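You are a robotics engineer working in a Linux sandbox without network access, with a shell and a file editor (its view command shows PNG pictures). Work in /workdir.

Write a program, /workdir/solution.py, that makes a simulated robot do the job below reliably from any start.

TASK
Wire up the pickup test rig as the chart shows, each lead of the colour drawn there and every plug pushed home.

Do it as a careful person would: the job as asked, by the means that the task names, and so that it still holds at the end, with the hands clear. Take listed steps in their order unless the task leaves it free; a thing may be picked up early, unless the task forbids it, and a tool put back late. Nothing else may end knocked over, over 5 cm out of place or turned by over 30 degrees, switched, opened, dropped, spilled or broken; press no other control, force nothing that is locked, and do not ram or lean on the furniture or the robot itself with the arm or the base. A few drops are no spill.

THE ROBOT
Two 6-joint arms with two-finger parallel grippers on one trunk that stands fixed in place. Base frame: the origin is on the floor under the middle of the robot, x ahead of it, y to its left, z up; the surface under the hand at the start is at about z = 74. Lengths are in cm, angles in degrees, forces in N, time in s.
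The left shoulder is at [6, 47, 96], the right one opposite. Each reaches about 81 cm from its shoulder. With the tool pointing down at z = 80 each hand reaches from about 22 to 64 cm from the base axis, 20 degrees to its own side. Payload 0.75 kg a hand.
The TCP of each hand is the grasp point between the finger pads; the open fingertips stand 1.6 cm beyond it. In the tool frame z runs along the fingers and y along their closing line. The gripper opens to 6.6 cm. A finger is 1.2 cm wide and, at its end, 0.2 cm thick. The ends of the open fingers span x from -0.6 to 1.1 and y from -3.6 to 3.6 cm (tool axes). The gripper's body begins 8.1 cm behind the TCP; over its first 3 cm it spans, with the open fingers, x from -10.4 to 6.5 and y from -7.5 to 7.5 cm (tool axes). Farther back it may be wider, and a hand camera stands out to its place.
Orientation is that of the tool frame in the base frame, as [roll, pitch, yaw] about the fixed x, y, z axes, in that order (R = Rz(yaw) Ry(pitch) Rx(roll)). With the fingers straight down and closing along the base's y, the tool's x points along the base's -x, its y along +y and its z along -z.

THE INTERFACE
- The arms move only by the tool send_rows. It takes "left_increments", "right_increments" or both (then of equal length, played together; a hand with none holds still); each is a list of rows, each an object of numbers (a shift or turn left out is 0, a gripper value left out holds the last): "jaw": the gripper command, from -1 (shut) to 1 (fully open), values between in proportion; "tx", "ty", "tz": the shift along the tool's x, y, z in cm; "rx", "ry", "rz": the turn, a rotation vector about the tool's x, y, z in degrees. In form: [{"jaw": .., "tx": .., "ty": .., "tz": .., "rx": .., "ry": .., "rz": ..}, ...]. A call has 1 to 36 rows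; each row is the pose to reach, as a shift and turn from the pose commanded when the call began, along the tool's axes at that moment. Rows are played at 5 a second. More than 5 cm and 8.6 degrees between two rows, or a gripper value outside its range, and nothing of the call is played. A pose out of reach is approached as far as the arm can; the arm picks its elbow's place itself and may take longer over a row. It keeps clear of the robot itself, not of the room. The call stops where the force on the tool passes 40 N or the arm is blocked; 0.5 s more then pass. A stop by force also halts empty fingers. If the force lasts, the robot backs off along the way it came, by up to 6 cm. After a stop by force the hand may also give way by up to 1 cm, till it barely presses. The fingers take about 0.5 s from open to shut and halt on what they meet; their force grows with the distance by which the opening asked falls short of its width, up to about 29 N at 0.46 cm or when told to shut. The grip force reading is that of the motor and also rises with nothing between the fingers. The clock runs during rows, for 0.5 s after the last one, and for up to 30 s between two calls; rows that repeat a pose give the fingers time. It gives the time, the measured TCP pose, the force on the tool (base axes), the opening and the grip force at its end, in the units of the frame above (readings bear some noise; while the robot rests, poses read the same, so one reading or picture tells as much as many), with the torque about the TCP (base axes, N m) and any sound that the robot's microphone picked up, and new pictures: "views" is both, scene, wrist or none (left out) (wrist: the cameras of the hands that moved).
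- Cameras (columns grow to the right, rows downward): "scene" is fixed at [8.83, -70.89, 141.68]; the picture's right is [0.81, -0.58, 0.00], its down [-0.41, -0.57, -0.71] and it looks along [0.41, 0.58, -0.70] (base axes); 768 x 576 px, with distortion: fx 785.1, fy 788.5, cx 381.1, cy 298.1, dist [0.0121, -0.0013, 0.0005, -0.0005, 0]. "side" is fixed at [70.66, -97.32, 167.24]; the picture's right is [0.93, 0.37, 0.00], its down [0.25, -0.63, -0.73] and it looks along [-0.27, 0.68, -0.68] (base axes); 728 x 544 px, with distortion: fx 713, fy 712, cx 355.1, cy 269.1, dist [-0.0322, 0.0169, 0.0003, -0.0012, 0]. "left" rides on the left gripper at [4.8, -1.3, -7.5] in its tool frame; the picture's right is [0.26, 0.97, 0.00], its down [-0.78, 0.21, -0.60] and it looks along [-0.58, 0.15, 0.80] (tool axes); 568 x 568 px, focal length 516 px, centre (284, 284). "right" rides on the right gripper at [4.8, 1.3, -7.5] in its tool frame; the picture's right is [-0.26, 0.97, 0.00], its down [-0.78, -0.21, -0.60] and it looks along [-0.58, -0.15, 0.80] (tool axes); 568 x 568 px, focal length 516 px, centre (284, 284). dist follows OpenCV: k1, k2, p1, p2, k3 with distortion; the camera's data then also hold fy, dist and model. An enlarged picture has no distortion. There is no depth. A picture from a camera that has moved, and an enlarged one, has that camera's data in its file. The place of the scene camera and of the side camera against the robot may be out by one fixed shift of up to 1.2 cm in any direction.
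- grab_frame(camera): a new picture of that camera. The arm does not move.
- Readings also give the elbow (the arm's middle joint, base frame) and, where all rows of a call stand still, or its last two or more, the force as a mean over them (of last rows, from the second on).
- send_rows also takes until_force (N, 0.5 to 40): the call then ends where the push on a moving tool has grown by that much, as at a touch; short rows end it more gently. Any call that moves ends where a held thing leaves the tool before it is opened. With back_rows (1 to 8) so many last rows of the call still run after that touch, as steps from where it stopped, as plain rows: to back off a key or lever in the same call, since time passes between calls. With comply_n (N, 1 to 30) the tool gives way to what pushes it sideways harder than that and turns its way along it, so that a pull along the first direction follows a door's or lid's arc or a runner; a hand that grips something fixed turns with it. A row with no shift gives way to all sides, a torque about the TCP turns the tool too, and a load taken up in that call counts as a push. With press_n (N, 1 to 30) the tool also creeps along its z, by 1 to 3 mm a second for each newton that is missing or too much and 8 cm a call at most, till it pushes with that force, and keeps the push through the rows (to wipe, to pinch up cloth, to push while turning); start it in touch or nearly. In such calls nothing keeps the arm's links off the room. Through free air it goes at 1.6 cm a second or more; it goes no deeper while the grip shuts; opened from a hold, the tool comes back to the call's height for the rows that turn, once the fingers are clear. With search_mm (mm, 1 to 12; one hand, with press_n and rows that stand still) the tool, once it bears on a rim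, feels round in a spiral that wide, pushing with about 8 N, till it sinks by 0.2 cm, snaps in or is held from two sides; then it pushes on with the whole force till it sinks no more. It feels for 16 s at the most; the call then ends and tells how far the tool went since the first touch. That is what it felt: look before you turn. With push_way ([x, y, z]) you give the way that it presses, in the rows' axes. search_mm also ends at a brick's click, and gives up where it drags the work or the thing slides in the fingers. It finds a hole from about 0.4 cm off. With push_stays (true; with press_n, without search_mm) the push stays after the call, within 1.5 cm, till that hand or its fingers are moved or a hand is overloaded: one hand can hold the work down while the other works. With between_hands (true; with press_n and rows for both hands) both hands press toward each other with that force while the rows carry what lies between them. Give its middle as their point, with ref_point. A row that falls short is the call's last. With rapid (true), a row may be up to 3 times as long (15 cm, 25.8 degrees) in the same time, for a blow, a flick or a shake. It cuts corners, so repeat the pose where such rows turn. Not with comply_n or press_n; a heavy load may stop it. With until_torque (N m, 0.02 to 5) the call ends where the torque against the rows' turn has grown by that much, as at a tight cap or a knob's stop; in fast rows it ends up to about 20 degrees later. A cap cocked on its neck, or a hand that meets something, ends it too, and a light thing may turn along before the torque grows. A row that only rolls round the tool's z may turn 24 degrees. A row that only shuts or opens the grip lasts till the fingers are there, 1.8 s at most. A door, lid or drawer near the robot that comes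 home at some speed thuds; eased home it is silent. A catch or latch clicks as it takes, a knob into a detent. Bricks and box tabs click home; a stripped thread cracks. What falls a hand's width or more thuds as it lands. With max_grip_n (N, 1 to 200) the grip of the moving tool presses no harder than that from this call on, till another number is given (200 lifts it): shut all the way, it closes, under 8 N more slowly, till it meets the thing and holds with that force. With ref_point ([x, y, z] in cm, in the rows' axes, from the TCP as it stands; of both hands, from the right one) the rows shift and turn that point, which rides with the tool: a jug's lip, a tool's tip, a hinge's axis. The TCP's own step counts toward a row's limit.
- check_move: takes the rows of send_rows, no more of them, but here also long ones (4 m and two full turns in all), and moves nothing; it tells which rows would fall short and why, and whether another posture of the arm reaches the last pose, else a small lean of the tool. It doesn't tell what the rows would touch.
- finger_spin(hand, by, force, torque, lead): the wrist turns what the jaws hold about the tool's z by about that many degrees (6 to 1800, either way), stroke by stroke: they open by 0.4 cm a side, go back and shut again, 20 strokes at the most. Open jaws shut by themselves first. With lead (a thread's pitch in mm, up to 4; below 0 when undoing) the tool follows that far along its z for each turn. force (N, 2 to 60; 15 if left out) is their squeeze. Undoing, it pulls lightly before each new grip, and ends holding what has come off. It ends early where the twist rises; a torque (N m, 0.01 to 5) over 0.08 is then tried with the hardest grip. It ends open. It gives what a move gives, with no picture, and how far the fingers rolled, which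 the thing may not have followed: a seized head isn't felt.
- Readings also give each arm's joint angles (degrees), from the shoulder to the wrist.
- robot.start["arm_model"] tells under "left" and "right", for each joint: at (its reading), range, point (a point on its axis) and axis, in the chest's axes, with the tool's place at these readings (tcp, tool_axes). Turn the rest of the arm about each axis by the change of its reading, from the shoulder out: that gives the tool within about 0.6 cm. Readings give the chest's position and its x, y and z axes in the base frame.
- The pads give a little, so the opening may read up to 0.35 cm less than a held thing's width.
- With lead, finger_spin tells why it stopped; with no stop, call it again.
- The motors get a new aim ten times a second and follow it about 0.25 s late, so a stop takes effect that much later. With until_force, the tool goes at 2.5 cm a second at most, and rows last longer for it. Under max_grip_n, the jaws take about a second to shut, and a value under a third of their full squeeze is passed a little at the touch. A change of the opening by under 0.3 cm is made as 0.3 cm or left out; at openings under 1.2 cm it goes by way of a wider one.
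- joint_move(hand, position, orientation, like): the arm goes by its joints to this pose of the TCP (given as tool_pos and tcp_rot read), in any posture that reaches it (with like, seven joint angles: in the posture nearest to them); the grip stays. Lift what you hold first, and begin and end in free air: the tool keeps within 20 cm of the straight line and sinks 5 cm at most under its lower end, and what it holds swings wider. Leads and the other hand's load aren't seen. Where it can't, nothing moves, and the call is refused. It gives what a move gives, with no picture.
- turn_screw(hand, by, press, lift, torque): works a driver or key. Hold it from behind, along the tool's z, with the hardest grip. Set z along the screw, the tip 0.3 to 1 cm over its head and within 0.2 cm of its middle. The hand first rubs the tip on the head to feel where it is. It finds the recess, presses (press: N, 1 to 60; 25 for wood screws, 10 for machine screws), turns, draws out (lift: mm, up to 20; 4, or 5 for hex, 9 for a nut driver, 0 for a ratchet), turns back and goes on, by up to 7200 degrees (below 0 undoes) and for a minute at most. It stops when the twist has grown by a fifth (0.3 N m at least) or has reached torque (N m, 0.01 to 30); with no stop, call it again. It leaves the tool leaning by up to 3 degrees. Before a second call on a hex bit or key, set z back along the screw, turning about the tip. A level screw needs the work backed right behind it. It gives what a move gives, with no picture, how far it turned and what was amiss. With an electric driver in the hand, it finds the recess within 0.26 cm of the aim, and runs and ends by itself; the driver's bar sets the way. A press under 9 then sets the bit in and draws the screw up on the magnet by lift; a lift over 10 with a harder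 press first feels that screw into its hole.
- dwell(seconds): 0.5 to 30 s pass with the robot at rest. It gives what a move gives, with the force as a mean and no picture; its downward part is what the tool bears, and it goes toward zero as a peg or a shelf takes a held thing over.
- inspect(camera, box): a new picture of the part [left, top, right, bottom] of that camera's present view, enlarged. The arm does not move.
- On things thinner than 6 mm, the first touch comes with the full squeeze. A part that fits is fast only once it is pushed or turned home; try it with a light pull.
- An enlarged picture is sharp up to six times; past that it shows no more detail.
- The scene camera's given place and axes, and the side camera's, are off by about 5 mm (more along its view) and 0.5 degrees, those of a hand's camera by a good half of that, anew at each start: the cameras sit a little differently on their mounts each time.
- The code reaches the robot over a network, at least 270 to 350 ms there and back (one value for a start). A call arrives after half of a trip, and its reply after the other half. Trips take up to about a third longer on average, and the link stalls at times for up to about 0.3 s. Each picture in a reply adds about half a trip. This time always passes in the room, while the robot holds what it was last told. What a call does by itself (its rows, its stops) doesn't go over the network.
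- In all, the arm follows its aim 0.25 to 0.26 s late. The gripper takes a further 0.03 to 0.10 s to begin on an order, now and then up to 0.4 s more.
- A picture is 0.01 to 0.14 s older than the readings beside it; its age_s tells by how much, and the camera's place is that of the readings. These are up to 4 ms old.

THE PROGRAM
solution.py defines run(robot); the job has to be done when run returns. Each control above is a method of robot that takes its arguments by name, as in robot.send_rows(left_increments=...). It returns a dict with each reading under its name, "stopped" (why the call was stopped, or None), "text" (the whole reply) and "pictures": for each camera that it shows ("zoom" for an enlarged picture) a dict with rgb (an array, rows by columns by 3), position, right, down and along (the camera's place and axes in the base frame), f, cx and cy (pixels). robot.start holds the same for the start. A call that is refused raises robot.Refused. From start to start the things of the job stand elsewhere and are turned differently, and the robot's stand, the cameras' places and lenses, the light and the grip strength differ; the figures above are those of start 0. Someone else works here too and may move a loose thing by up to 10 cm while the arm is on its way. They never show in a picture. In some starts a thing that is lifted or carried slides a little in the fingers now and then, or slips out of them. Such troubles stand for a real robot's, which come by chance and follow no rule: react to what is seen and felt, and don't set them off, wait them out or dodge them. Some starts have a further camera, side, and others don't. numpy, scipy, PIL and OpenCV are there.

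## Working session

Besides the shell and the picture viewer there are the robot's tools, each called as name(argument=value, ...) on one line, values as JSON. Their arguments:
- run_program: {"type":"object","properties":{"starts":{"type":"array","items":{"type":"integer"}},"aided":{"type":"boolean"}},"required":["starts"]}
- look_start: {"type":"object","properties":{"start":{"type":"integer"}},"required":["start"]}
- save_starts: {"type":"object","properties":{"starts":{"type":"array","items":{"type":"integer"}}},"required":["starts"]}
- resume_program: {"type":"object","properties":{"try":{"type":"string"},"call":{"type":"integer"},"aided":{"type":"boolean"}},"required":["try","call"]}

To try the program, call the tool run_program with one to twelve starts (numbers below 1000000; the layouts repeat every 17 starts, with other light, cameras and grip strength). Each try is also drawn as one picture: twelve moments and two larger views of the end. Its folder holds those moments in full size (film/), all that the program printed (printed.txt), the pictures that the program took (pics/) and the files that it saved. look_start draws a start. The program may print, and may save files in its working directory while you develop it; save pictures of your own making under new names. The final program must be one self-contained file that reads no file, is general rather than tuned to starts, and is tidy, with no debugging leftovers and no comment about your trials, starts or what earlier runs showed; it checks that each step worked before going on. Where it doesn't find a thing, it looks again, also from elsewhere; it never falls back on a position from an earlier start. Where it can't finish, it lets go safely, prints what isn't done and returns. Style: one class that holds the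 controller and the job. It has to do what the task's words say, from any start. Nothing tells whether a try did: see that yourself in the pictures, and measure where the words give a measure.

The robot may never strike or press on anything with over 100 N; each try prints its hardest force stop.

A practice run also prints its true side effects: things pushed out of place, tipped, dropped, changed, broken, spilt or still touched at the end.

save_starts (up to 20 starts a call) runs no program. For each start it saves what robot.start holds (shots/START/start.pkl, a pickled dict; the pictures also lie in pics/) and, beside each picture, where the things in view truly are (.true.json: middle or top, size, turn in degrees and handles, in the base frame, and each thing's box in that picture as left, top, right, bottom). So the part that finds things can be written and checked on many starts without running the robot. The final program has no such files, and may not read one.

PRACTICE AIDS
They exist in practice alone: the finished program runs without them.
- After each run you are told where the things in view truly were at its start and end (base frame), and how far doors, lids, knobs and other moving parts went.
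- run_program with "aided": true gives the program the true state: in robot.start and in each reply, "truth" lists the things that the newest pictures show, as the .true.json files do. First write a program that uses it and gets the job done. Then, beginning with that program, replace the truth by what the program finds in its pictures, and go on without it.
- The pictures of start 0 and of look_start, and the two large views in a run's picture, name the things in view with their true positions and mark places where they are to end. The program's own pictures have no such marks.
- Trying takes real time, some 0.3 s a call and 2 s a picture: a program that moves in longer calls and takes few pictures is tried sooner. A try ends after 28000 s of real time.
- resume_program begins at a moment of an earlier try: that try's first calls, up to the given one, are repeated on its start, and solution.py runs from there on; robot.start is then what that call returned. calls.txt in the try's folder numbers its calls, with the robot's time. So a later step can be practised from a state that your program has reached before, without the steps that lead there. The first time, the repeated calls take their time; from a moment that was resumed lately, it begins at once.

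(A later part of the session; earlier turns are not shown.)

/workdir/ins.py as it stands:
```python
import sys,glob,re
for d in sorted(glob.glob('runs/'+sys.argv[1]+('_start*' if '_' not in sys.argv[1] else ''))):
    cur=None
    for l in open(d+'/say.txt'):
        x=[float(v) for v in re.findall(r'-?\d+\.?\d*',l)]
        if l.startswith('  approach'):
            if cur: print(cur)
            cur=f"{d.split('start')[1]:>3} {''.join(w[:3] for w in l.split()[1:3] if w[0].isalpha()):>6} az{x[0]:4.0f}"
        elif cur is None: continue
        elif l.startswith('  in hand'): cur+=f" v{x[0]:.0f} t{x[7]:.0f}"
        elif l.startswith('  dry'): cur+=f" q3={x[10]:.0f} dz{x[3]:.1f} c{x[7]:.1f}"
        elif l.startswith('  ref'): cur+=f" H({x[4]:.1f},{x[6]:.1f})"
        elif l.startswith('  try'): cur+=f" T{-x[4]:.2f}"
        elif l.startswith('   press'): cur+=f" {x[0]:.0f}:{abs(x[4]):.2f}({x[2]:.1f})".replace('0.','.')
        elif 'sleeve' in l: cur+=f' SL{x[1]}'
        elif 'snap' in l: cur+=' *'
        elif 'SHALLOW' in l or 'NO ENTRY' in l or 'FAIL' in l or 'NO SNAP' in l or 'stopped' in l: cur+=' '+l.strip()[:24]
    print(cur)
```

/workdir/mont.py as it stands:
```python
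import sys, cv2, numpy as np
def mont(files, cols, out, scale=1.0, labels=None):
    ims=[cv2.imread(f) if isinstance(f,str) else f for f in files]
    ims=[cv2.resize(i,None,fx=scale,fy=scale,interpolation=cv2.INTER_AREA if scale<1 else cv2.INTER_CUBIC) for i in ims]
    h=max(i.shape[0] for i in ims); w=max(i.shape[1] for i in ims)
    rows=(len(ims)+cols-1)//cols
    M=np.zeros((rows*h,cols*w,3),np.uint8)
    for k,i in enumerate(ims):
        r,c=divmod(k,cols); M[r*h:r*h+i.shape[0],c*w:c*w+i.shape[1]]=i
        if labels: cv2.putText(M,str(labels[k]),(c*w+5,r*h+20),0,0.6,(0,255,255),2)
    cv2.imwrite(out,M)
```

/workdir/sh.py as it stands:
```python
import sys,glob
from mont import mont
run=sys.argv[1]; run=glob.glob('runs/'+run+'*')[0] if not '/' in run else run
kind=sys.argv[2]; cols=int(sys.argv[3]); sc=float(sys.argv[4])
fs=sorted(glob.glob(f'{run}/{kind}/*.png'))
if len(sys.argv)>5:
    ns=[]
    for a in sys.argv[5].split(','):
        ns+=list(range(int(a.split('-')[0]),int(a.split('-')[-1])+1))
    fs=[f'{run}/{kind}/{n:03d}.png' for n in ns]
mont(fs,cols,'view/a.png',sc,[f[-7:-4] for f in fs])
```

run_program(starts=[19,22,27,0], aided=true)

```text
start 19: the program ran to its end; ended at 1470 s after 585 calls; force stops 0; side effects: none; picture: runs/032_start19/film.png
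truly, at the start (base frame, cm): blue lead middle [68.8, 31.9, 74.3]; blue plug middle [71.7, 22.8, 74.6], turned 141.0 degrees; blue plug middle [67.7, 22.4, 74.6], turned 52.0 degrees; yellow lead middle [55.7, 32.6, 74.3]; yellow plug middle [56.8, 22.6, 74.6], turned 35.0 degrees; yellow plug middle [52.3, 24.2, 74.6], turned 132.0 degrees; red lead middle [48.3, 30.3, 74.3]; red plug middle [49.7, 21.4, 74.6], turned 144.0 degrees; red plug middle [45.6, 21.1, 74.6], turned 31.0 degrees; black lead middle [34.4, 31.6, 74.3]; black plug middle [37.0, 22.3, 74.6], turned 142.0 degrees; black plug middle [33.0, 22.1, 74.6], turned 123.0 degrees; green lead middle [61.6, -37.1, 74.3]; green plug middle [62.3, -27.6, 74.6], turned 56.0 degrees; green plug middle [58.4, -28.2, 74.6], turned 144.0 degrees; black lead middle [50.8, -34.9, 74.3]
truly, at the end (base frame, cm): blue lead middle [59.6, 5.8, 82.1]; blue plug middle [61.7, 9.5, 79.3], turned 120.0 degrees; blue plug middle [51.1, 2.1, 79.3], turned 110.0 degrees; yellow lead middle [56.4, -4.7, 83.9]; yellow plug middle [51.1, -2.7, 79.3], turned -41.0 degrees; yellow plug middle [61.7, -1.5, 79.3], turned -116.0 degrees; red lead middle [44.9, 14.3, 85.3]; red plug middle [51.1, 11.0, 79.6], turned 110.0 degrees; red plug middle [40.3, 11.9, 79.5], turned -47.0 degrees; black lead middle [41.9, 7.4, 84.2]; black plug middle [40.3, 0.9, 79.3], turned 95.0 degrees; black plug middle [40.3, 7.1, 79.3], turned -21.0 degrees; green lead middle [59.4, -8.3, 84.6]; green plug middle [61.7, -12.5, 79.3], turned 90.0 degrees; green plug middle [51.1, -7.5, 79.3], turned 78.0 degrees; black lead middle [42.9, -9.6, 84.8]

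start 22: the program ran to its end; ended at 1454 s after 579 calls; force stops 0; side effects: none; picture: runs/032_start22/film.png
truly, at the start (base frame, cm): blue lead middle [66.2, 35.1, 74.3]; blue plug middle [66.1, 25.5, 74.6], turned 123.0 degrees; blue plug middle [62.2, 26.4, 74.6], turned 34.0 degrees; yellow lead middle [56.1, 29.5, 74.3]; yellow plug middle [58.6, 20.3, 74.6], turned 121.0 degrees; yellow plug middle [54.6, 20.1, 74.6], turned 128.0 degrees; red lead middle [50.2, 33.9, 74.3]; red plug middle [49.6, 24.7, 74.6], turned 124.0 degrees; red plug middle [45.7, 25.8, 74.6], turned 120.0 degrees; black lead middle [37.7, 34.6, 74.3]; black plug middle [41.4, 25.8, 74.6], turned 149.0 degrees; black plug middle [37.5, 25.1, 74.6], turned 130.0 degrees; green lead middle [60.8, -36.4, 74.3]; green plug middle [63.2, -27.1, 74.6], turned 45.0 degrees; green plug middle [59.2, -27.0, 74.6], turned 133.0 degrees; black lead middle [48.4, -33.6, 74.3]
truly, at the end (base frame, cm): blue lead middle [59.8, 4.6, 82.8]; blue plug middle [61.7, 9.5, 79.3], turned 97.0 degrees; blue plug middle [51.1, 2.1, 79.3], turned 103.0 degrees; yellow lead middle [57.4, -4.5, 87.3]; yellow plug middle [51.1, -2.7, 79.3], turned 95.0 degrees; yellow plug middle [61.7, -1.5, 79.3], turned 122.0 degrees; red lead middle [45.0, 13.4, 87.0]; red plug middle [51.1, 11.0, 79.6], turned 109.0 degrees; red plug middle [40.3, 11.8, 79.6], turned -50.0 degrees; black lead middle [44.0, 4.5, 85.8]; black plug middle [40.3, 7.1, 79.3], turned 92.0 degrees; black plug middle [40.3, 0.9, 79.3], turned 91.0 degrees; green lead middle [58.3, -13.8, 83.4]; green plug middle [51.1, -7.5, 79.3], turned 74.0 degrees; green plug middle [61.7, -12.5, 79.3], turned -155.0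 degrees; black lead middle [46.0, -12.6, 87.8]

start 27: the program ran to its end; ended at 1481 s after 603 calls; force stops 0; side effects: none; picture: runs/032_start27/film.png
truly, at the start (base frame, cm): blue lead middle [64.9, 39.2, 74.3]; blue plug middle [63.0, 29.9, 74.6], turned -10.0 degrees; blue plug middle [61.8, 30.8, 74.6], turned 158.0 degrees; yellow lead middle [54.3, 35.3, 74.3]; yellow plug middle [52.4, 26.1, 74.6], turned 30.0 degrees; yellow plug middle [48.8, 27.4, 74.6], turned 20.0 degrees; red lead middle [44.0, 37.1, 74.3]; red plug middle [44.4, 27.8, 74.6], turned 130.0 degrees; red plug middle [40.4, 28.5, 74.6], turned 126.0 degrees; black lead middle [33.8, 38.3, 74.3]; black plug middle [33.8, 28.7, 74.6], turned 126.0 degrees; black plug middle [29.9, 29.6, 74.6], turned 107.0 degrees; green lead middle [57.4, -32.0, 74.3]; green plug middle [60.1, -22.8, 74.6], turned 44.0 degrees; green plug middle [56.1, -22.5, 74.6], turned 131.0 degrees; black lead middle [47.7, -30.7, 74.3]
truly, at the end (base frame, cm): blue lead middle [51.5, 9.7, 87.6]; blue plug middle [56.7, 14.5, 79.3], turned 84.0 degrees; blue plug middle [46.1, 7.1, 79.3], turned 99.0 degrees; yellow lead middle [51.0, 5.2, 86.5]; yellow plug middle [56.7, 3.5, 79.3], turned 107.0 degrees; yellow plug middle [46.1, 2.3, 79.3], turned -49.0 degrees; red lead middle [39.7, 19.2, 85.5]; red plug middle [46.1, 16.0, 79.5], turned 111.0 degrees; red plug middle [35.4, 16.8, 79.6], turned -25.0 degrees; black lead middle [38.6, 10.6, 84.8]; black plug middle [35.3, 5.9, 79.3], turned 157.0 degrees; black plug middle [35.3, 12.1, 79.3], turned -53.0 degrees; green lead middle [53.6, -6.3, 82.3]; green plug middle [46.1, -2.5, 79.3], turned 80.0 degrees;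 green plug middle [56.7, -7.5, 79.3], turned -150.0 degrees; black lead middle [34.6, -5.5, 82.4]
black lead: the plug does not snap into volume out

start 0: the program ran to its end; ended at 2795 s after 981 calls; force stops 0; side effects: none; picture: runs/032_start0/film.png
truly, at the start (base frame, cm): blue lead middle [56.1, 25.7, 74.3]; blue plug middle [57.3, 16.3, 74.6], turned 131.0 degrees; blue plug middle [53.3, 16.6, 74.6], turned 42.0 degrees; yellow lead middle [49.8, 27.4, 74.3]; yellow plug middle [48.3, 18.0, 74.6], turned 95.0 degrees; yellow plug middle [44.5, 19.4, 74.6], turned 102.0 degrees; red lead middle [38.0, 26.2, 74.3]; red plug middle [38.4, 16.9, 74.6], turned 130.0 degrees; red plug middle [34.5, 17.6, 74.6], turned 126.0 degrees; black lead middle [24.3, 25.5, 74.3]; black plug middle [26.7, 16.2, 74.6], turned 141.0 degrees; black plug middle [22.7, 16.1, 74.6], turned 122.0 degrees; green lead middle [58.6, -40.0, 74.3]; green plug middle [54.9, -31.2, 74.6], turned 82.0 degrees; green plug middle [51.7, -33.5, 74.6], turned 170.0 degrees; black lead middle [44.2, -41.9, 74.3]
truly, at the end (base frame, cm): blue lead middle [49.6, -0.5, 82.7]; blue plug middle [51.7, 4.5, 79.3], turned 76.0 degrees; blue plug middle [41.1, -2.9, 79.3], turned 93.0 degrees; yellow lead middle [47.3, -9.7, 87.3]; yellow plug middle [41.1, -7.7, 79.3], turned 133.0 degrees; yellow plug middle [51.7, -6.5, 79.3], turned 102.0 degrees; red lead middle [35.0, 9.1, 85.5]; red plug middle [41.1, 6.0, 79.6], turned 99.0 degrees; red plug middle [30.3, 6.8, 79.6], turned -29.0 degrees; black lead middle [33.5, 0.2, 85.8]; black plug middle [30.3, -4.1, 79.3], turned 78.0 degrees; black plug middle [30.3, 2.1, 79.3], turned -55.0 degrees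; green lead middle [48.7, -16.2, 82.4]; green plug middle [41.1, -12.5, 79.3], turned 77.0 degrees; green plug middle [51.7, -17.5, 79.3], turned -139.0 degrees; black lead middle [33.7, -10.8, 83.0]
black lead: the plug does not snap into volume out
black lead: the plug has turned in the fingers
black lead: no plug hangs there
black lead: no plug hangs there
black lead: no plug hangs there
black lead: the plug is no longer there
black lead: the right hand does not have the plug
black lead: the plug lies out of reach
black lead: the left hand does not reach that far
black lead: the plug is no longer there
black lead: the left hand does not reach that far
black lead: the plug is no longer there
black lead: the left hand does not have the cord
black lead: the left hand does not have the cord
```

```bash
cd /workdir && python3 ins.py 032 | cut -c1-250; grep -n "FAIL\| step\|check\|==" runs/032_start0/say.txt | cut -c1-170 | sed -n 28,90p
```

```text
  0 midpic az -74 v28 t51 q3=58 dz0.4 c1.2 H(0.1,-0.1) T0.10 5:.02(.1) T0.17 5:.26(.1) 6:.73(-.0) 12:.79(.0) 15:.81(.0) * 17:1.41(-.0) 12:1.41(-.1)
  0 selmid az -27 v36 t51 q3=79 dz0.1 c0.9 H(0.3,-0.1) T0.35 6:.71(-.0) 12:.97(.0) * 15:1.38(-.0) 12:1.39(.0)
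  0 selnec az -85 v50 t50 q3=87 dz0.0 c1.1 H(0.0,-0.1) T0.37 6:.72(.0) 12:.89(.0) 15:.93(.0) * 17:1.40(.0) 12:1.41(-.0)
  0 necpic az -73 v58 t51 q3=83 dz0.3 c1.1 H(0.3,-0.1) T0.11 5:.32(-.1) 6:.70(-.1) * 12:1.38(-.1) 12:1.40(-.0)
  0 selbri az  75 v72 t51 q3=119 dz0.1 c1.4 H(0.2,-0.0) T0.25 6:.46(.0) 9:.81(.0) 12:.98(.0) * 15:1.37(-.0) 12:1.39(.0)
  0 bripic az  63 v80 t50 q3=106 dz-0.1 c0.9 H(0.2,-0.0) T0.36 6:.67(-.0) 12:.93(.0) * 15:1.36(.0) 12:1.37(.0)
  0 tonout az -94 v94 t52 q3=102 dz0.1 c1.0 H(0.0,-0.1) T0.13 5:.03(.1) T0.31 6:.71(.0) 12:.73(.0) 15:.76(.0) 17:.89(.1) 18:.92(.0) 18:.95(-.1) 18:1.05(-.1) 18:1.10(-.1) SL0.43 5:3.77(.1) 10:3.76(.0) 15:3.74(-.0) 18:3.72(.0) 21:3.67(-.0) 21:3.62(-.0)
  0  ampin az -91 v103 t50 q3=114 dz0.1 c1.3 H(0.0,-0.1) T0.33 6:.73(-.0) 12:.96(.0) * 15:1.35(-.0) 12:1.34(-.0)
  0  tonin az  87 v117 t51 q3=128 dz0.1 c1.7 H(0.4,-0.1) T0.34 6:.45(.0) 9:.69(-.0) 12:.87(-.0) 15:.92(-.0) * 17:1.36(-.0) 12:1.37(-.1)
  0 volout az  78 v125 t49 q3=140 dz-0.1 c1.5 H(0.1,-0.0) T0.10 5:.04(.0) T0.27 6:.30(-.1) 9:.46(-.1) 9:.64(-.1) 12:1.10(-.2) 15:1.74(-.2) 17:1.81(-.1) 18:1.83(-.3) 18:1.85(-.4) 18:1.85(-.3) 18:1.85(-.3) SL0.0 SL0.0 SL1.18 SL0.0 SL0.0 SL0.0 *
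  0 volout az  78 -3:.51(.1) -6:1.32(.3) -9:2.54(.5)
  0 volout az  78 v136 t33 FAIL the plug has turned
  0  tonin az  87 -3:.00(.0) -6:.09(.0) -9:.13(.0) -12:.22(.0) -15:.33(.0) -18:1.07(.2) -20:3.43(1.4) FAIL no plug hangs there FAIL no plug hangs there FAIL no plug hangs there FAIL the plug is no long FAIL the right hand does FAIL the plug lies out 
  0 selout az  64 v228 t50 q3=130 dz-0.0 c1.1 H(0.2,0.0) T0.29 6:.61(-.0) 12:.92(-.1) * 15:1.36(-.1) 12:1.39(-.0)
  0  volin az  78 v236 t49 q3=145 dz-0.1 c1.3 H(0.2,-0.0) T0.30 6:.35(.0) 9:.37(.0) 9:.72(-.0) 12:.82(-.2) 15:.86(-.2) 17:1.06(-.1) 18:1.17(-.2) 18:1.18(-.3) 18:1.17(-.2) 18:1.16(-.2) SL0.54 5:3.51(.0) * 10:3.33(-.0) 12:3.32(.0)
  0    bat az -79 v251 t50 q3=107 dz0.2 c1.4 H(0.2,-0.1) T0.31 6:.40(.0) 12:.47(.0) 15:.50(.0) * 17:.89(.0) 12:.90(.0)
  0 amppow az -88 v259 t49 q3=123 dz-0.2 c1.6 H(0.3,-0.2) T0.33 6:.40(-.0) 12:.51(-.0) * 15:.91(-.1) 12:.91(-.0) FAIL the left hand does  FAIL the left hand does 
  0  tonin az  52 v297 t51 q3=137 dz-0.1 c1.0 H(0.2,-0.0) T0.33 6:.57(-.0) 9:.77(-.0) 12:.85(-.0) 15:.92(-.0) * 17:1.38(-.1) 12:1.39(-.1)
  0 volout az  43 v305 t52 q3=147 dz0.1 c1.0 H(0.1,-0.0) T0.33 6:.63(-.1) 12:.76(-.1) 15:.85(-.2) * 17:1.38(-.3) 12:1.42(-.3)
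 19 midpic az  64 v32 t50 q3=49 dz-0.0 c1.1 H(0.2,-0.1) T0.19 5:.27(-.1) 6:.70(-.1) 12:.78(-.1) 15:.78(-.1) 17:.79(-.0) 18:.80(-.2) 18:.81(-.3) 18:.84(-.2) 18:.85(-.2) SL0.55 5:3.67(-.1) 10:3.64(-.1) 15:3.63(-.2) 18:3.59(-.3) 21:3.54(-.3) 21:3.51(-.4
 19 selmid az  74 v41 t49 q3=80 dz0.0 c1.2 H(0.2,-0.1) T0.07 5:.37(-.1) 6:.78(-.0) * 12:1.35(-.0) 12:1.37(-.0)
 19 selnec az -69 v55 t52 q3=81 dz-0.0 c1.2 H(0.2,0.0) T0.38 6:.73(.0) 12:.83(.1) 15:.93(-.0) * 17:1.40(-.0) 12:1.45(-.0)
 19 necpic az -58 v63 t51 q3=67 dz0.1 c1.1 H(0.3,-0.0) T0.41 6:.76(-.1) 12:.99(-.1) * 15:1.40(-.1) 12:1.41(-.1)
 19 selbri az  76 v77 t50 q3=88 dz0.1 c1.4 H(0.2,-0.1) T0.37 6:.77(-.0) * 12:1.37(-.0) 12:1.39(.0)
 19 bripic az  62 v85 t49 q3=73 dz0.0 c1.1 H(0.2,-0.1) T0.38 6:.77(-.0) 12:1.01(.1) * 15:1.41(-.0) 12:1.43(.0)
 19 tonout az -83 v99 t54 q3=98 dz0.3 c0.9 H(0.1,0.0) T0.04 T0.39 6:.83(.0) * 12:1.35(.0) 12:1.37(.0)
 19  ampin az -79 v107 t52 q3=109 dz0.1 c0.9 H(0.3,-0.1) T0.37 6:.73(-.0) 12:.96(-.1) * 15:1.39(-.1) 12:1.41(-.1)
 19  tonin az  81 v121 t51 q3=105 dz0.2 c1.4 H(0.2,-0.1) T0.38 6:.75(-.1) * 12:1.28(-.1) 12:1.38(-.1)
 19 volout az  77 v129 t51 q3=115 dz0.2 c1.4 H(0.2,-0.1) T0.08 5:.33(-.1) 6:.65(.0) 12:.82(.0) 15:.86(.0) * 17:1.38(-.0) 12:1.39(-.0)
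 19 selout az  67 v143 t49 q3=101 dz0.3 c1.2 H(0.2,-0.1) T0.39 6:.68(.0) 12:.92(-.0) 15:.98(.1) * 17:1.40(.0) 12:1.43(-.1)
 19  volin az  73 v151 t50 q3=124 dz0.1 c1.2 H(0.2,-0.1) T0.30 6:.63(.0) 12:.88(.0) 15:.92(.0) * 17:1.37(.0) 12:1.41(-.0)
 19    bat az -68 v165 t51 q3=95 dz0.3 c1.5 H(0.3,-0.0) T0.27 6:.37(-.0) 12:.48(-.0) 15:.49(.0) 17:.54(.1) 18:.57(.0) 18:.58(-.1) * 18:.95(-.0) 12:.96(-.0)
 19 amppow az -80 v173 t50 q3=113 dz0.1 c1.1 H(1.1,-0.4) T0.22 6:.25(-.1) 12:.51(-.1) * 15:1.02(-.0) 12:1.09(.1)
 22 midpic az -56 v28 t51 q3=48 dz0.0 c1.1 H(-0.0,-0.1) T0.11 5:.62(-.2) 6:.83(-.0) 12:.86(-.1) 15:.88(-.1) 17:.89(-.1) 18:.90(-.2) 18:.90(-.3) 18:1.03(-.2) 18:1.03(-.2) SL0.25 SL1.05 SL0.56 5:3.45(-.0) 10:3.39(-.2) 15:3.26(-.2) * 18:2.84(-.2) 12:2.8
 22 selmid az -78 v39 t50 q3=66 dz0.1 c1.1 H(0.1,-0.1) T0.39 6:.69(-.0) 12:.94(-.1) * 15:1.40(-.1) 12:1.41(-.1)
 22 selnec az -75 v53 t51 q3=79 dz-0.0 c1.1 H(0.1,-0.1) T0.34 6:.67(.0) 12:.94(.0) * 15:1.37(.0) 12:1.38(.0)
 22 necpic az -64 v61 t54 q3=70 dz0.1 c1.1 H(0.3,-0.2) T0.40 6:.75(-.0) 12:.99(-.0) * 15:1.40(-.1) 12:1.45(.0)
 22 selbri az  72 v75 t50 q3=91 dz0.0 c1.4 H(0.2,-0.1) T0.34 6:.75(-.0) 12:.97(.0) * 15:1.39(-.0) 12:1.40(.0)
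 22 bripic az  62 v83 t43 q3=67 dz0.3 c1.2 H(0.6,-0.2) T-0.01 T-0.02 T0.30 6:.35(-.0) 9:.42(-.0) 9:.68(-.0) 12:.70(-.2) 15:.70(-.2) 17:.83(-.1) 18:.88(-.2) 18:.91(-.4) * 18:1.35(-.4) 12:1.37(-.3)
 22 tonout az -83 v97 t52 q3=99 dz0.2 c1.1 H(0.1,-0.1) T0.37 6:.69(-.0) 12:.94(.0) * 15:1.38(-.0) 12:1.39(.0)
 22  ampin az -79 v105 t51 q3=111 dz0.1 c1.1 H(0.4,-0.2) T0.36 6:.75(-.0) * 12:1.30(-.1) 12:1.41(.0)
 22  tonin az  82 v119 t49 q3=103 dz0.3 c1.6 H(0.2,-0.1) T0.35 6:.73(.0) 12:.93(.0) 15:.96(.0) * 17:1.38(-.0) 12:1.40(-.1)
 22 volout az  78 v127 t50 q3=114 dz0.1 c1.5 H(0.2,-0.1) T0.35 6:.61(-.0) 12:.88(.0) * 15:1.36(-.0) 12:1.38(-.0)
 22 selout az  67 v141 t53 q3=102 dz-0.0 c1.1 H(0.4,-0.1) T0.36 6:.72(.0) 12:.99(.0) * 15:1.40(.0) 12:1.41(.0)
 22  volin az  74 v149 t51 q3=123 dz0.2 c1.5 H(0.5,-0.2) T0.38 6:.66(-.0) 12:.96(-.0) * 15:1.37(-.1) 12:1.37(-.0)
 22    bat az -68 v163 t49 q3=97 dz0.2 c1.5 H(0.1,-0.1) T0.10 5:.02(-.0) T0.17 5:.10(.0) 6:.30(-.0) 12:.51(-.0) 15:.60(-.0) * 17:.96(.0) 12:.95(-.0)
 22 amppow az -76 v171 t46 q3=117 dz-0.1 c1.6 H(0.2,-0.1) T0.24 6:.27(.1) 12:.39(.1) 15:.42(.1) 17:.55(.1) * 18:.88(-.0) 12:.89(-.0)
 27 midpic az -70 v28 t52 q3=70 dz0.1 c1.2 H(0.0,-0.2) T0.20 5:.28(-.1) 6:.80(.0) 12:1.01(.0) * 15:1.42(.0) 12:1.43(.0)
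 27 selmid az -83 v36 t51 q3=89 dz0.1 c1.1 H(0.3,-0.2) T0.35 6:.68(.0) 12:.98(.0) * 15:1.39(-.0) 12:1.40(.0)
 27 selnec az -79 v50 t49 q3=97 dz0.3 c1.1 H(-0.2,-0.0) T0.34 6:.68(-.0) 12:.94(-.1) 15:1.00(-.0) * 17:1.41(-.1) 12:1.41(-.1)
 27 necpic az -67 v58 t51 q3=88 dz0.2 c1.2 H(0.3,-0.3) T0.09 5:.35(-.1) 6:.78(.0) * 12:1.39(-.0) 12:1.43(.1)
 27 selbri az  78 v72 t50 q3=90 dz0.3 c1.7 H(0.0,-0.1) T0.30 6:.46(-.0) 9:.86(-.1) 12:.99(-.0) * 15:1.38(-.1) 12:1.39(-.0)
 27 bripic az  68 v80 t49 q3=76 dz0.1 c1.2 H(0.2,-0.2) T0.40 6:.76(.0) 12:.96(.0) * 15:1.40(-.0) 12:1.41(-.0)
 27 tonout az -24 v94 t51 q3=119 dz0.2 c1.2 H(0.1,-0.1) T0.35 6:.65(-.1) 12:.94(-.1) * 15:1.33(-.1) 12:1.35(-.0)
 27  ampin az -79 v102 t50 q3=127 dz0.1 c1.1 H(0.2,-0.2) T0.37 6:.68(-.0) 12:.89(-.0) * 15:1.36(-.1) 12:1.38(-.0)
 27  tonin az  29 v116 t51 q3=104 dz0.4 c1.2 H(0.2,-0.1) T0.38 6:.68(-.0) * 12:1.36(-.0) 12:1.39(.0)
 27 volout az  25 v124 t50 q3=116 dz0.1 c1.1 H(0.2,-0.1) T0.37 6:.69(-.0) 12:.98(.0) 15:1.14(.0) 17:1.17(.1) 18:1.20(-.0) 18:1.17(-.0) 18:1.20(-.0) 18:1.17(.0) SL0.54 5:3.56(.1) 10:3.55(.2) 15:3.49(.2) 18:3.48(.1) 21:3.44(.0) 21:3.41(.1) 21:3.40(.1) 
 27 volout az  25 -3:.01(-.0) -6:.19(-.0) -9:.44(-.0) -12:1.73(.3)
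 27 volout az  25 v131 t52 q3=117 dz0.1 c1.1 H(0.2,-0.1) T0.09 5:.24(-.1) 6:.45(.0) 9:.78(.0) 12:.96(.0) * 15:1.39(.0) 12:1.39(.0)
 27 selout az  74 v145 t50 q3=102 dz0.3 c1.6 H(0.1,-0.1) T0.35 6:.68(-.0) 12:.85(-.0) 15:.93(-.0) * 17:1.36(-.0) 12:1.38(-.1)
 27  volin az  82 v153 t50 q3=122 dz0.1 c1.6 H(0.2,-0.1) T0.38 6:.61(-.0) 12:.92(-.0) * 15:1.37(-.0) 12:1.38(-.0)
 27    bat az -67 v167 t50 q3=115 dz0.2 c1.5 H(0.1,-0.1) T0.25 6:.36(-.0) 12:.51(-.0) 15:.55(-.1) * 17:.92(-.1) 12:.95(-.1)
 27 amppow az -70 v175 t48 q3=136 dz-0.1 c1.2 H(0.3,-0.2) T0.39 6:.45(-.0) 12:.53(-.0) * 15:.91(-.1) 12:.92(-.0)
189: step black [] [] plug cord call 354 t 927.6
202: step black ['tone in'] [] None cord call 375 t 977.5
204: step black ['tone in'] [] plug None call 386 t 1006.7
228:FAIL the plug does not snap into volume out call 441 [3.01, 0.0]
230: step black ['tone in', 'volume out'] ['volume out'] None None call 450 t 1132.3
235: step black ['tone in'] [] plug None call 459 t 1155.8
238:FAIL the plug has turned in the fingers call 463 [3.01, 1.18]
240: step black ['tone in'] [] plug None call 464 t 1163.2
241: step black ['tone in'] [] None None call 468 t 1177.4
251: step black [] [] plug None call 482 t 1213.3
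255:FAIL no plug hangs there call 489 [6.6, 1.08]
257: step black [] [] plug None call 494 t 1256.6
261:FAIL no plug hangs there call 501 [6.6, 1.08]
263: step black [] [] plug None call 506 t 1297.2
267:FAIL no plug hangs there call 513 [6.6, 1.08]
269: step black [] [] None None call 523 t 1355.7
274:FAIL the plug is no longer there call 540 [3.4, 2.98]
276: step black [] [] None None call 545 t 1449.2
287:FAIL the right hand does not have the plug call 570 [3.0, 0.0]
289: step black [] [] None None call 575 t 1556.6
294:FAIL the plug lies out of reach call 592 [3.0, 3.4]
296: step black [] [] None None call 597 t 1650.9
300:FAIL the left hand does not reach that far call 613 [3.0, 3.0]
302: step black [] [] None None call 614 t 1696.4
307:FAIL the plug is no longer there call 631 [3.4, 3.0]
309: step black [] [] None None call 636 t 1820.7
313:FAIL the left hand does not reach that far call 652 [3.0, 3.0]
315: step black [] [] None None call 653 t 1866.4
320:FAIL the plug is no longer there call 670 [3.4, 3.0]
322:== namespace(colour='black', sockets=('selector out', 'volume in'), side='right', worker='right', helper='left', carried=False, askew=False, tried=[]) t 1990.7
323: step black [] [] None None call 675 t 1990.7
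330: step black [] [] plug None call 687 t 2025.6
332: step black [] [] plug cord call 695 t 2052.0
343: step black ['selector out'] [] None cord call 714 t 2097.1
345: step black ['selector out'] [] plug None call 726 t 2124.1
367:== namespace(colour='red', sockets=('battery', 'amp power'), side='left', worker='left', helper='right', carried=False, askew=False, tried=[]) t 2203.8
368: step red [] [] None None call 762 t 2203.8
375: step red [] [] plug None call 774 t 2238.6
377: step red [] [] plug cord call 782 t 2262.2
389: step red ['battery'] [] None cord call 802 t 2310.1
391: step red ['battery'] [] plug None call 813 t 2336.3
404:check 0 []
405:== namespace(colour='black', sockets=('tone in', 'volume out'), side='right', worker='right', helper='left', carried=False, askew=False, tried=[]) t 2436.7
406: step black [] [] None None call 853 t 2436.7
413: step black [] [] plug None call 865 t 2469.4
417:FAIL the left hand does not have the cord call 877 [0.0, 1.1]
419: step black [] [] plug None call 882 t 2527.2
423:FAIL the left hand does not have the cord call 894 [0.0, 1.1]
425: step black [] [] plug None call 899 t 2582.4
428: step black [] [] plug cord call 909 t 2614.4
441: step black ['tone in'] [] None cord call 930 t 2664.5
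443: step black ['tone in'] [] plug None call 940 t 2689.5
458:check 0 []
```

```bash
cd /workdir && sed -n 202,322p runs/032_start0/say.txt | cut -c1-230; python3 sh.py runs/032_start0 shots 4 0.62 5-16
```

```text
 step black ['tone in'] [] None cord call 375 t 977.5
  hanging [121, 122] [([-0.2, -0.19, 0.02], [-0.09, -0.11, -0.99], 0.7)]
 step black ['tone in'] [] plug None call 386 t 1006.7
  approach volume out 77.68 49.86
  in hand 125 [0.2 -0.04 1.22] was [0.05 0. 1.09] tilt 48.71 50.0 0.68
  dry 126 [-0.11 -0.04 -0.15] hole [0.03 0.08 0.06] 1.48 q [35.21 15.11 139.68 111.7 32.2 -148.49] bias [-0.29 -0.14 0.08 -0.34 0.08 0.18]
  ref 127 stroke err [0.08 -0.16 -0.08] hole [0.14 0.1 -0.02]
  try [0. 0.] got [0.17 0.12 -0.1 ]
   press 5.0 tilt 47.42 [0.02 -0.04 -0.04] F [-3.65 2.17 10.2 ] 1.24
  try [0. 0.] got [-0.08 0. -0.27]
   press 6.0 tilt 47.11 [-0.11 -0.04 -0.3 ] F [-4.17 0.83 8.6 ] 1.24
   press 9.0 tilt 47.11 [-0.07 -0. -0.46] F [-2.9 1.1 10.7] 1.24
   press 9.0 tilt 50.11 [-0.07 -0.03 -0.64] F [0.63 -0.07 10.8 ] 1.24
   press 12.0 tilt 47.11 [-0.25 0.03 -1.1 ] F [-0.9 0.83 10.6 ] 1.21
   press 15.0 tilt 47.11 [-0.21 0.17 -1.74] F [-2.75 2.27 13. ] 1.1
   press 17.0 tilt 49.61 [-0.05 0.16 -1.81] F [-2.82 3.99 24.1 ] 1.08
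   press 18.0 tilt 47.11 [-0.29 0.13 -1.83] F [-13.98 8.2 31.8 ] 1.08
   press 18.0 tilt 44.61 [-0.39 0.13 -1.85] F [-11.42 6.82 29.9 ] 1.08
   press 17.94 tilt 47.11 [-0.29 0.12 -1.85] F [-11.96 4.14 31.4 ] 1.08
   press 18.05 tilt 47.11 [-0.3 0.11 -1.85] F [-13.63 9.4 31.6 ] 1.08
  sleeve 3.55 0.0 128
  sleeve 3.0 0.0 129
  sleeve 2.45 1.18 130
  sleeve 3.55 0.0 131
  sleeve 3.0 0.0 132
  sleeve 2.45 0.0 133
FAIL the plug does not snap into volume out call 441 [3.01, 0.0]
  shot 5
 step black ['tone in', 'volume out'] ['volume out'] None None call 450 t 1132.3
  approach volume out 77.68 49.86
   press -3.0 tilt 50.0 [0.06 -0.37 0.51] F [2.78 -1.95 -5.3 ] 1.19
   press -6.0 tilt 50.0 [0.33 -0.4 1.32] F [3.35 -1.72 -4.5 ] 1.19
   press -9.0 tilt 50.0 [0.49 -0.47 2.54] F [2.42 -2.64 -4.2 ] 1.19
 step black ['tone in'] [] plug None call 459 t 1155.8
  approach volume out 77.68 49.86
  in hand 136 [0.17 -0.04 1.02] was [0.22 -0. 1.07] tilt 32.68 50.0 0.44
FAIL the plug has turned in the fingers call 463 [3.01, 1.18]
  shot 6
 step black ['tone in'] [] plug None call 464 t 1163.2
 step black ['tone in'] [] None None call 468 t 1177.4
  approach tone in 87.42 49.37
   press -3.0 tilt 50.0 [0.02 -0. 0. ] F [2.81 -1.64 -4. ] 1.1
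   press -6.0 tilt 50.0 [0.01 -0.02 0.09] F [4. -1.89 -10.6 ] 1.09
   press -9.0 tilt 50.0 [0.01 -0.01 0.13] F [1.99 -1.61 -11.9 ] 1.09
   press -12.0 tilt 50.0 [0.02 -0.01 0.22] F [-0.56 -2.58 -13.5 ] 1.09
   press -15.0 tilt 50.0 [0.01 -0.03 0.33] F [-1.22 -0.98 -15.2 ] 1.09
   TEXT ['heard: pop']
   press -18.0 tilt 50.0 [0.22 -0.05 1.07] F [-6.52 0.31 -8.8 ] 1.09
   press -20.0 tilt 50.0 [1.45 -0.23 3.43] F [3.75 -2.15 -5. ] 1.09
 step black [] [] plug None call 482 t 1213.3
  hanging [137, 138] []
  hanging [139, 140] []
  hanging [141, 142] []
FAIL no plug hangs there call 489 [6.6, 1.08]
  shot 7
 step black [] [] plug None call 494 t 1256.6
  hanging [143, 144] []
  hanging [145, 146] []
  hanging [147, 148] []
FAIL no plug hangs there call 501 [6.6, 1.08]
  shot 8
 step black [] [] plug None call 506 t 1297.2
  hanging [149, 150] []
  hanging [151, 152] []
  hanging [153, 154] []
FAIL no plug hangs there call 513 [6.6, 1.08]
  shot 9
 step black [] [] None None call 523 t 1355.7
  rig views [155, 156, 157, 158, 159, 160, 161, 162]
  found [([54.64, 4.4, 79.17], [0.29, 0.92, 0.25], 0.51), ([54.47, 7.2, 79.39], [0.37, 0.32, -0.87], 0.49), ([54.42, 5.27, 79.91], [-0.16, 0.99, -0. ], 0.48), ([53.2, 4.06, 80.58], [-0.29, 0.63, 0.72], 0.48), ([54.92, -5.44, 78.69
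  option 7.6 [54.47 7.2 79.39] cord left
  pick view 163 []
FAIL the plug is no longer there call 540 [3.4, 2.98]
  shot 10
 step black [] [] None None call 545 t 1449.2
  rig views [164, 165, 166, 167, 168, 169, 170, 171]
  found [([54.52, 7.26, 79.23], [0.39, 0.32, -0.86], 0.5), ([53.38, 4.37, 80.8 ], [-0.16, 0.95, 0.26], 0.49), ([54.73, 5.61, 79.2 ], [0.44, 0.89, 0.04], 0.49), ([20.24, -11.42, 79.48], [-0.11, 0.99, 0.11], 0.49), ([52.97, 5.69, 80
  option -4.4 [20.24 -11.42 79.48] plug right
  pick view 172 [([-0.46, 0.67, 0. ], 0.46)]
   TEXT ["right hand out of reach, approached as far as the arm can: row 1 (row 1: the arm would meet the robot's body; "]
  pick view 173 [([-0.06, 0.36, 0. ], 0.45)]
   TEXT ["right hand out of reach, approached as far as the arm can: row 1 (row 1: the arm would meet the robot's body; "]
   TEXT ["right hand out of reach, approached as far as the arm can: row 1 (row 1: the arm would meet the robot's body; "]
   TEXT ["right hand out of reach, approached as far as the arm can: row 1 (row 1: the arm would meet the robot's body; "]
  closed 0.0 opening 3.4 at [-0.06 0.14 1.12]
FAIL the right hand does not have the plug call 570 [3.0, 0.0]
  shot 11
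 step black [] [] None None call 575 t 1556.6
  rig views [174, 175, 176, 177, 178, 179, 180, 181]
  found [([54.69, 5.16, 79.2 ], [0.3, -0.93, 0.21], 0.5), ([54.7, -5.87, 79.11], [0.3, -0.92, 0.24], 0.5), ([53.96, 6.02, 80.45], [0.63, 0.66, -0.41], 0.49), ([54.09, 6.96, 79.94], [0.64, 0.65, -0.4 ], 0.48), ([53.68, 3.39, 80.44]
  option -0.3 [20.06 -11.75 78.74] plug right
  pick view 182 [([-0.66, 1.54, 0. ], 0.46), ([-0.28, 0.18, 0. ], 0.4)]
FAIL the plug lies out of reach call 592 [3.0, 3.4]
  shot 12
 step black [] [] None None call 597 t 1650.9
  rig views [183, 184, 185, 186, 187, 188, 189, 190]
  found [([53.35, 4.44, 80.76], [-0.09, 0.98, 0.19], 0.5), ([54.46, 4.95, 79.43], [0.26, -0.92, 0.31], 0.48), ([54.05, 6.92, 79.94], [0.65, 0.66, -0.39], 0.48), ([54.57, -5.9, 79.28], [0.38, -0.91, 0.12], 0.48), ([53.75, 5.9, 80.7
  option 2.3 [54.57 -5.9 79.28] cord left
FAIL the left hand does not reach that far call 613 [3.0, 3.0]
  shot 13
 step black [] [] None None call 614 t 1696.4
  rig views [191, 192, 193, 194, 195, 196, 197, 198]
  found [([54.79, 4.56, 79.02], [0.3, 0.92, 0.24], 0.51), ([54.26, 7.1, 79.56], [0.74, 0.51, -0.43], 0.5), ([54.55, -5.82, 79.28], [0.26, -0.92, 0.29], 0.5), ([19.75, -11.56, 75.6 ], [-0.19, 0.98, 0.04], 0.47), ([53.52, 5.05, 80.7
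  option 9.6 [53.52 5.05 80.79] cord left
  pick view 199 []
FAIL the plug is no longer there call 631 [3.4, 3.0]
  shot 14
 step black [] [] None None call 636 t 1820.7
  rig views [200, 201, 202, 203, 204, 205, 206, 207]
  found [([54.88, 4.68, 78.93], [0.32, 0.92, 0.2 ], 0.52), ([54.27, 7.07, 79.51], [0.71, 0.55, -0.44], 0.49), ([54.66, 5.36, 79.65], [0.1, 0.98, 0.17], 0.48), ([54.98, -5.57, 78.65], [-0.46, 0.89, -0.02], 0.48), ([53.57, 3.36, 80.
  option 8.0 [55.04 2.59 78.91] cord left
FAIL the left hand does not reach that far call 652 [3.0, 3.0]
  shot 15
 step black [] [] None None call 653 t 1866.4
  rig views [208, 209, 210, 211, 212, 213, 214, 215]
  found [([53.5, 3.54, 80.6 ], [-0.39, 0.74, 0.54], 0.5), ([54.57, 5.04, 79.36], [0.31, -0.93, 0.22], 0.5), ([54.08, 6.9, 79.98], [0.66, 0.65, -0.37], 0.49), ([54.93, -5.6, 78.71], [-0.34, 0.92, -0.17], 0.48), ([54.65, 7.24, 79.15
  option 6.0 [54.57 5.04 79.36] cord left
  pick view 216 []
FAIL the plug is no longer there call 670 [3.4, 3.0]
  shot 16
== namespace(colour='black', sockets=('selector out', 'volume in'), side='right', worker='right', helper='left', carried=False, askew=False, tried=[]) t 1990.7
```

View /workdir/view/a.png

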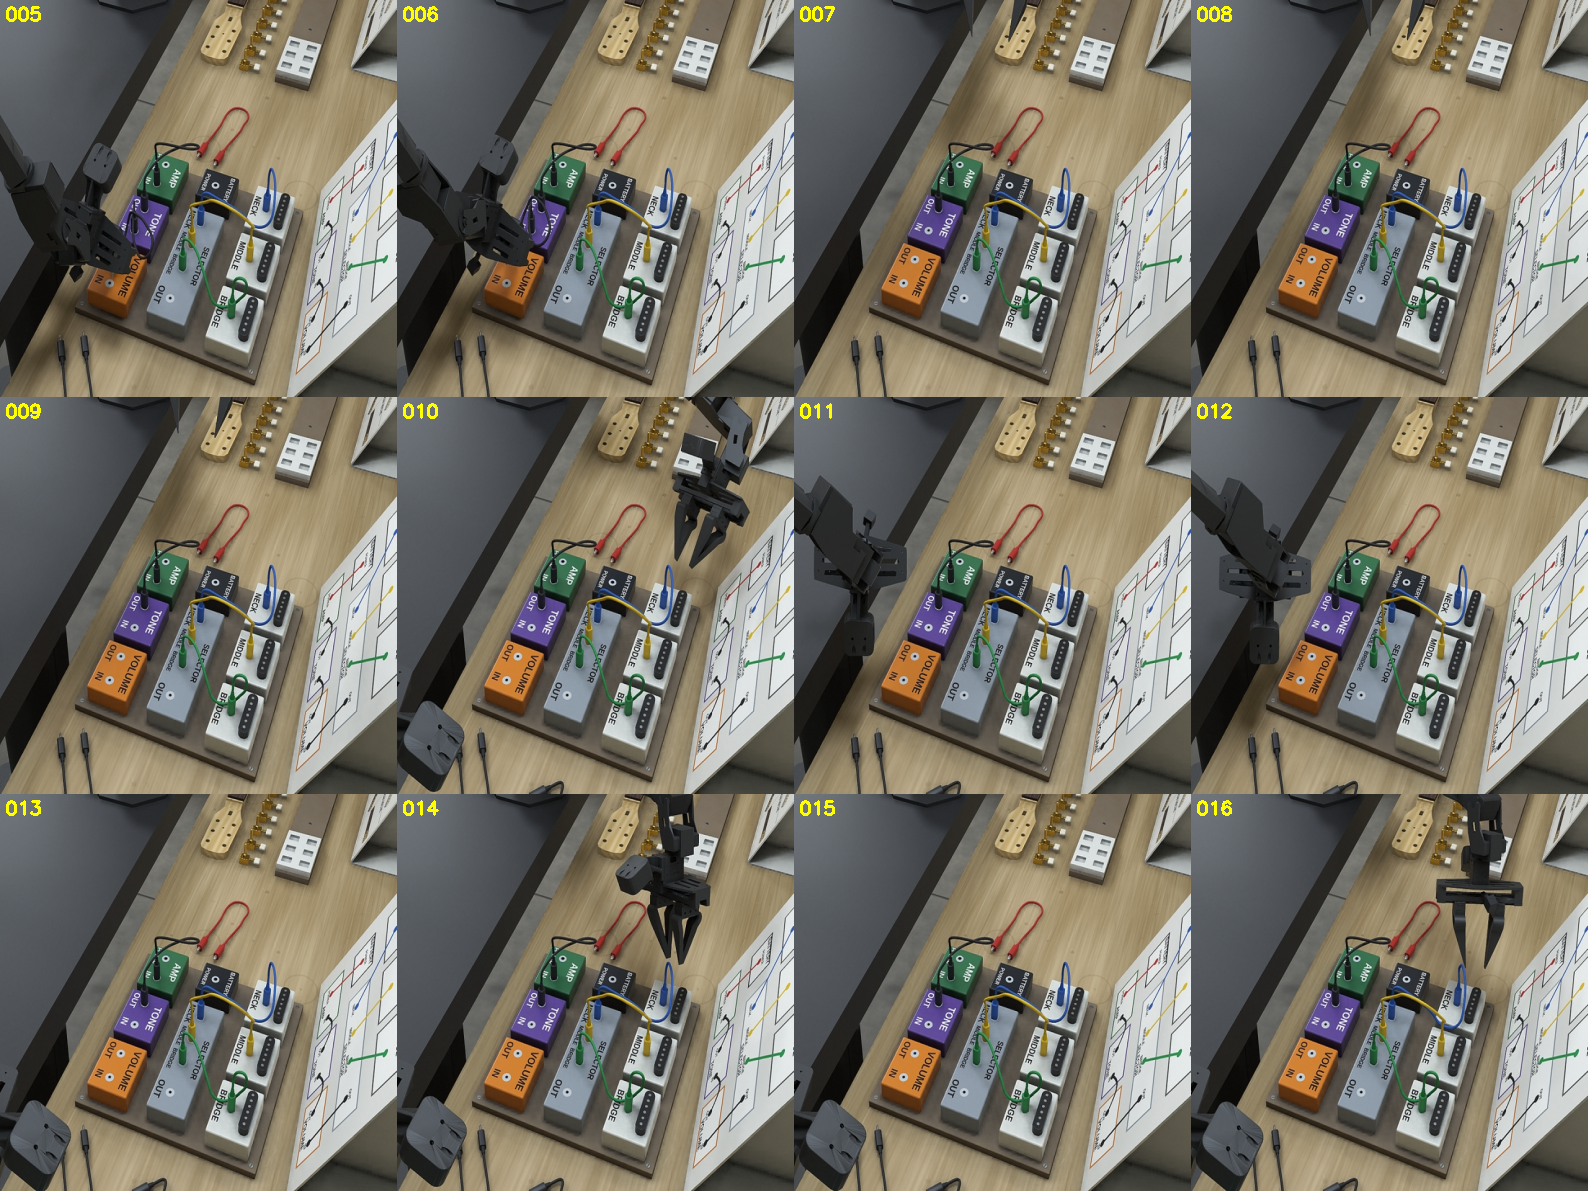

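```bash
cd /workdir && python3 sh.py runs/032_start0 views 4 0.7 122,125,127,128,130,131,136,137,138,139,141,142
```

```text
(no output)
```

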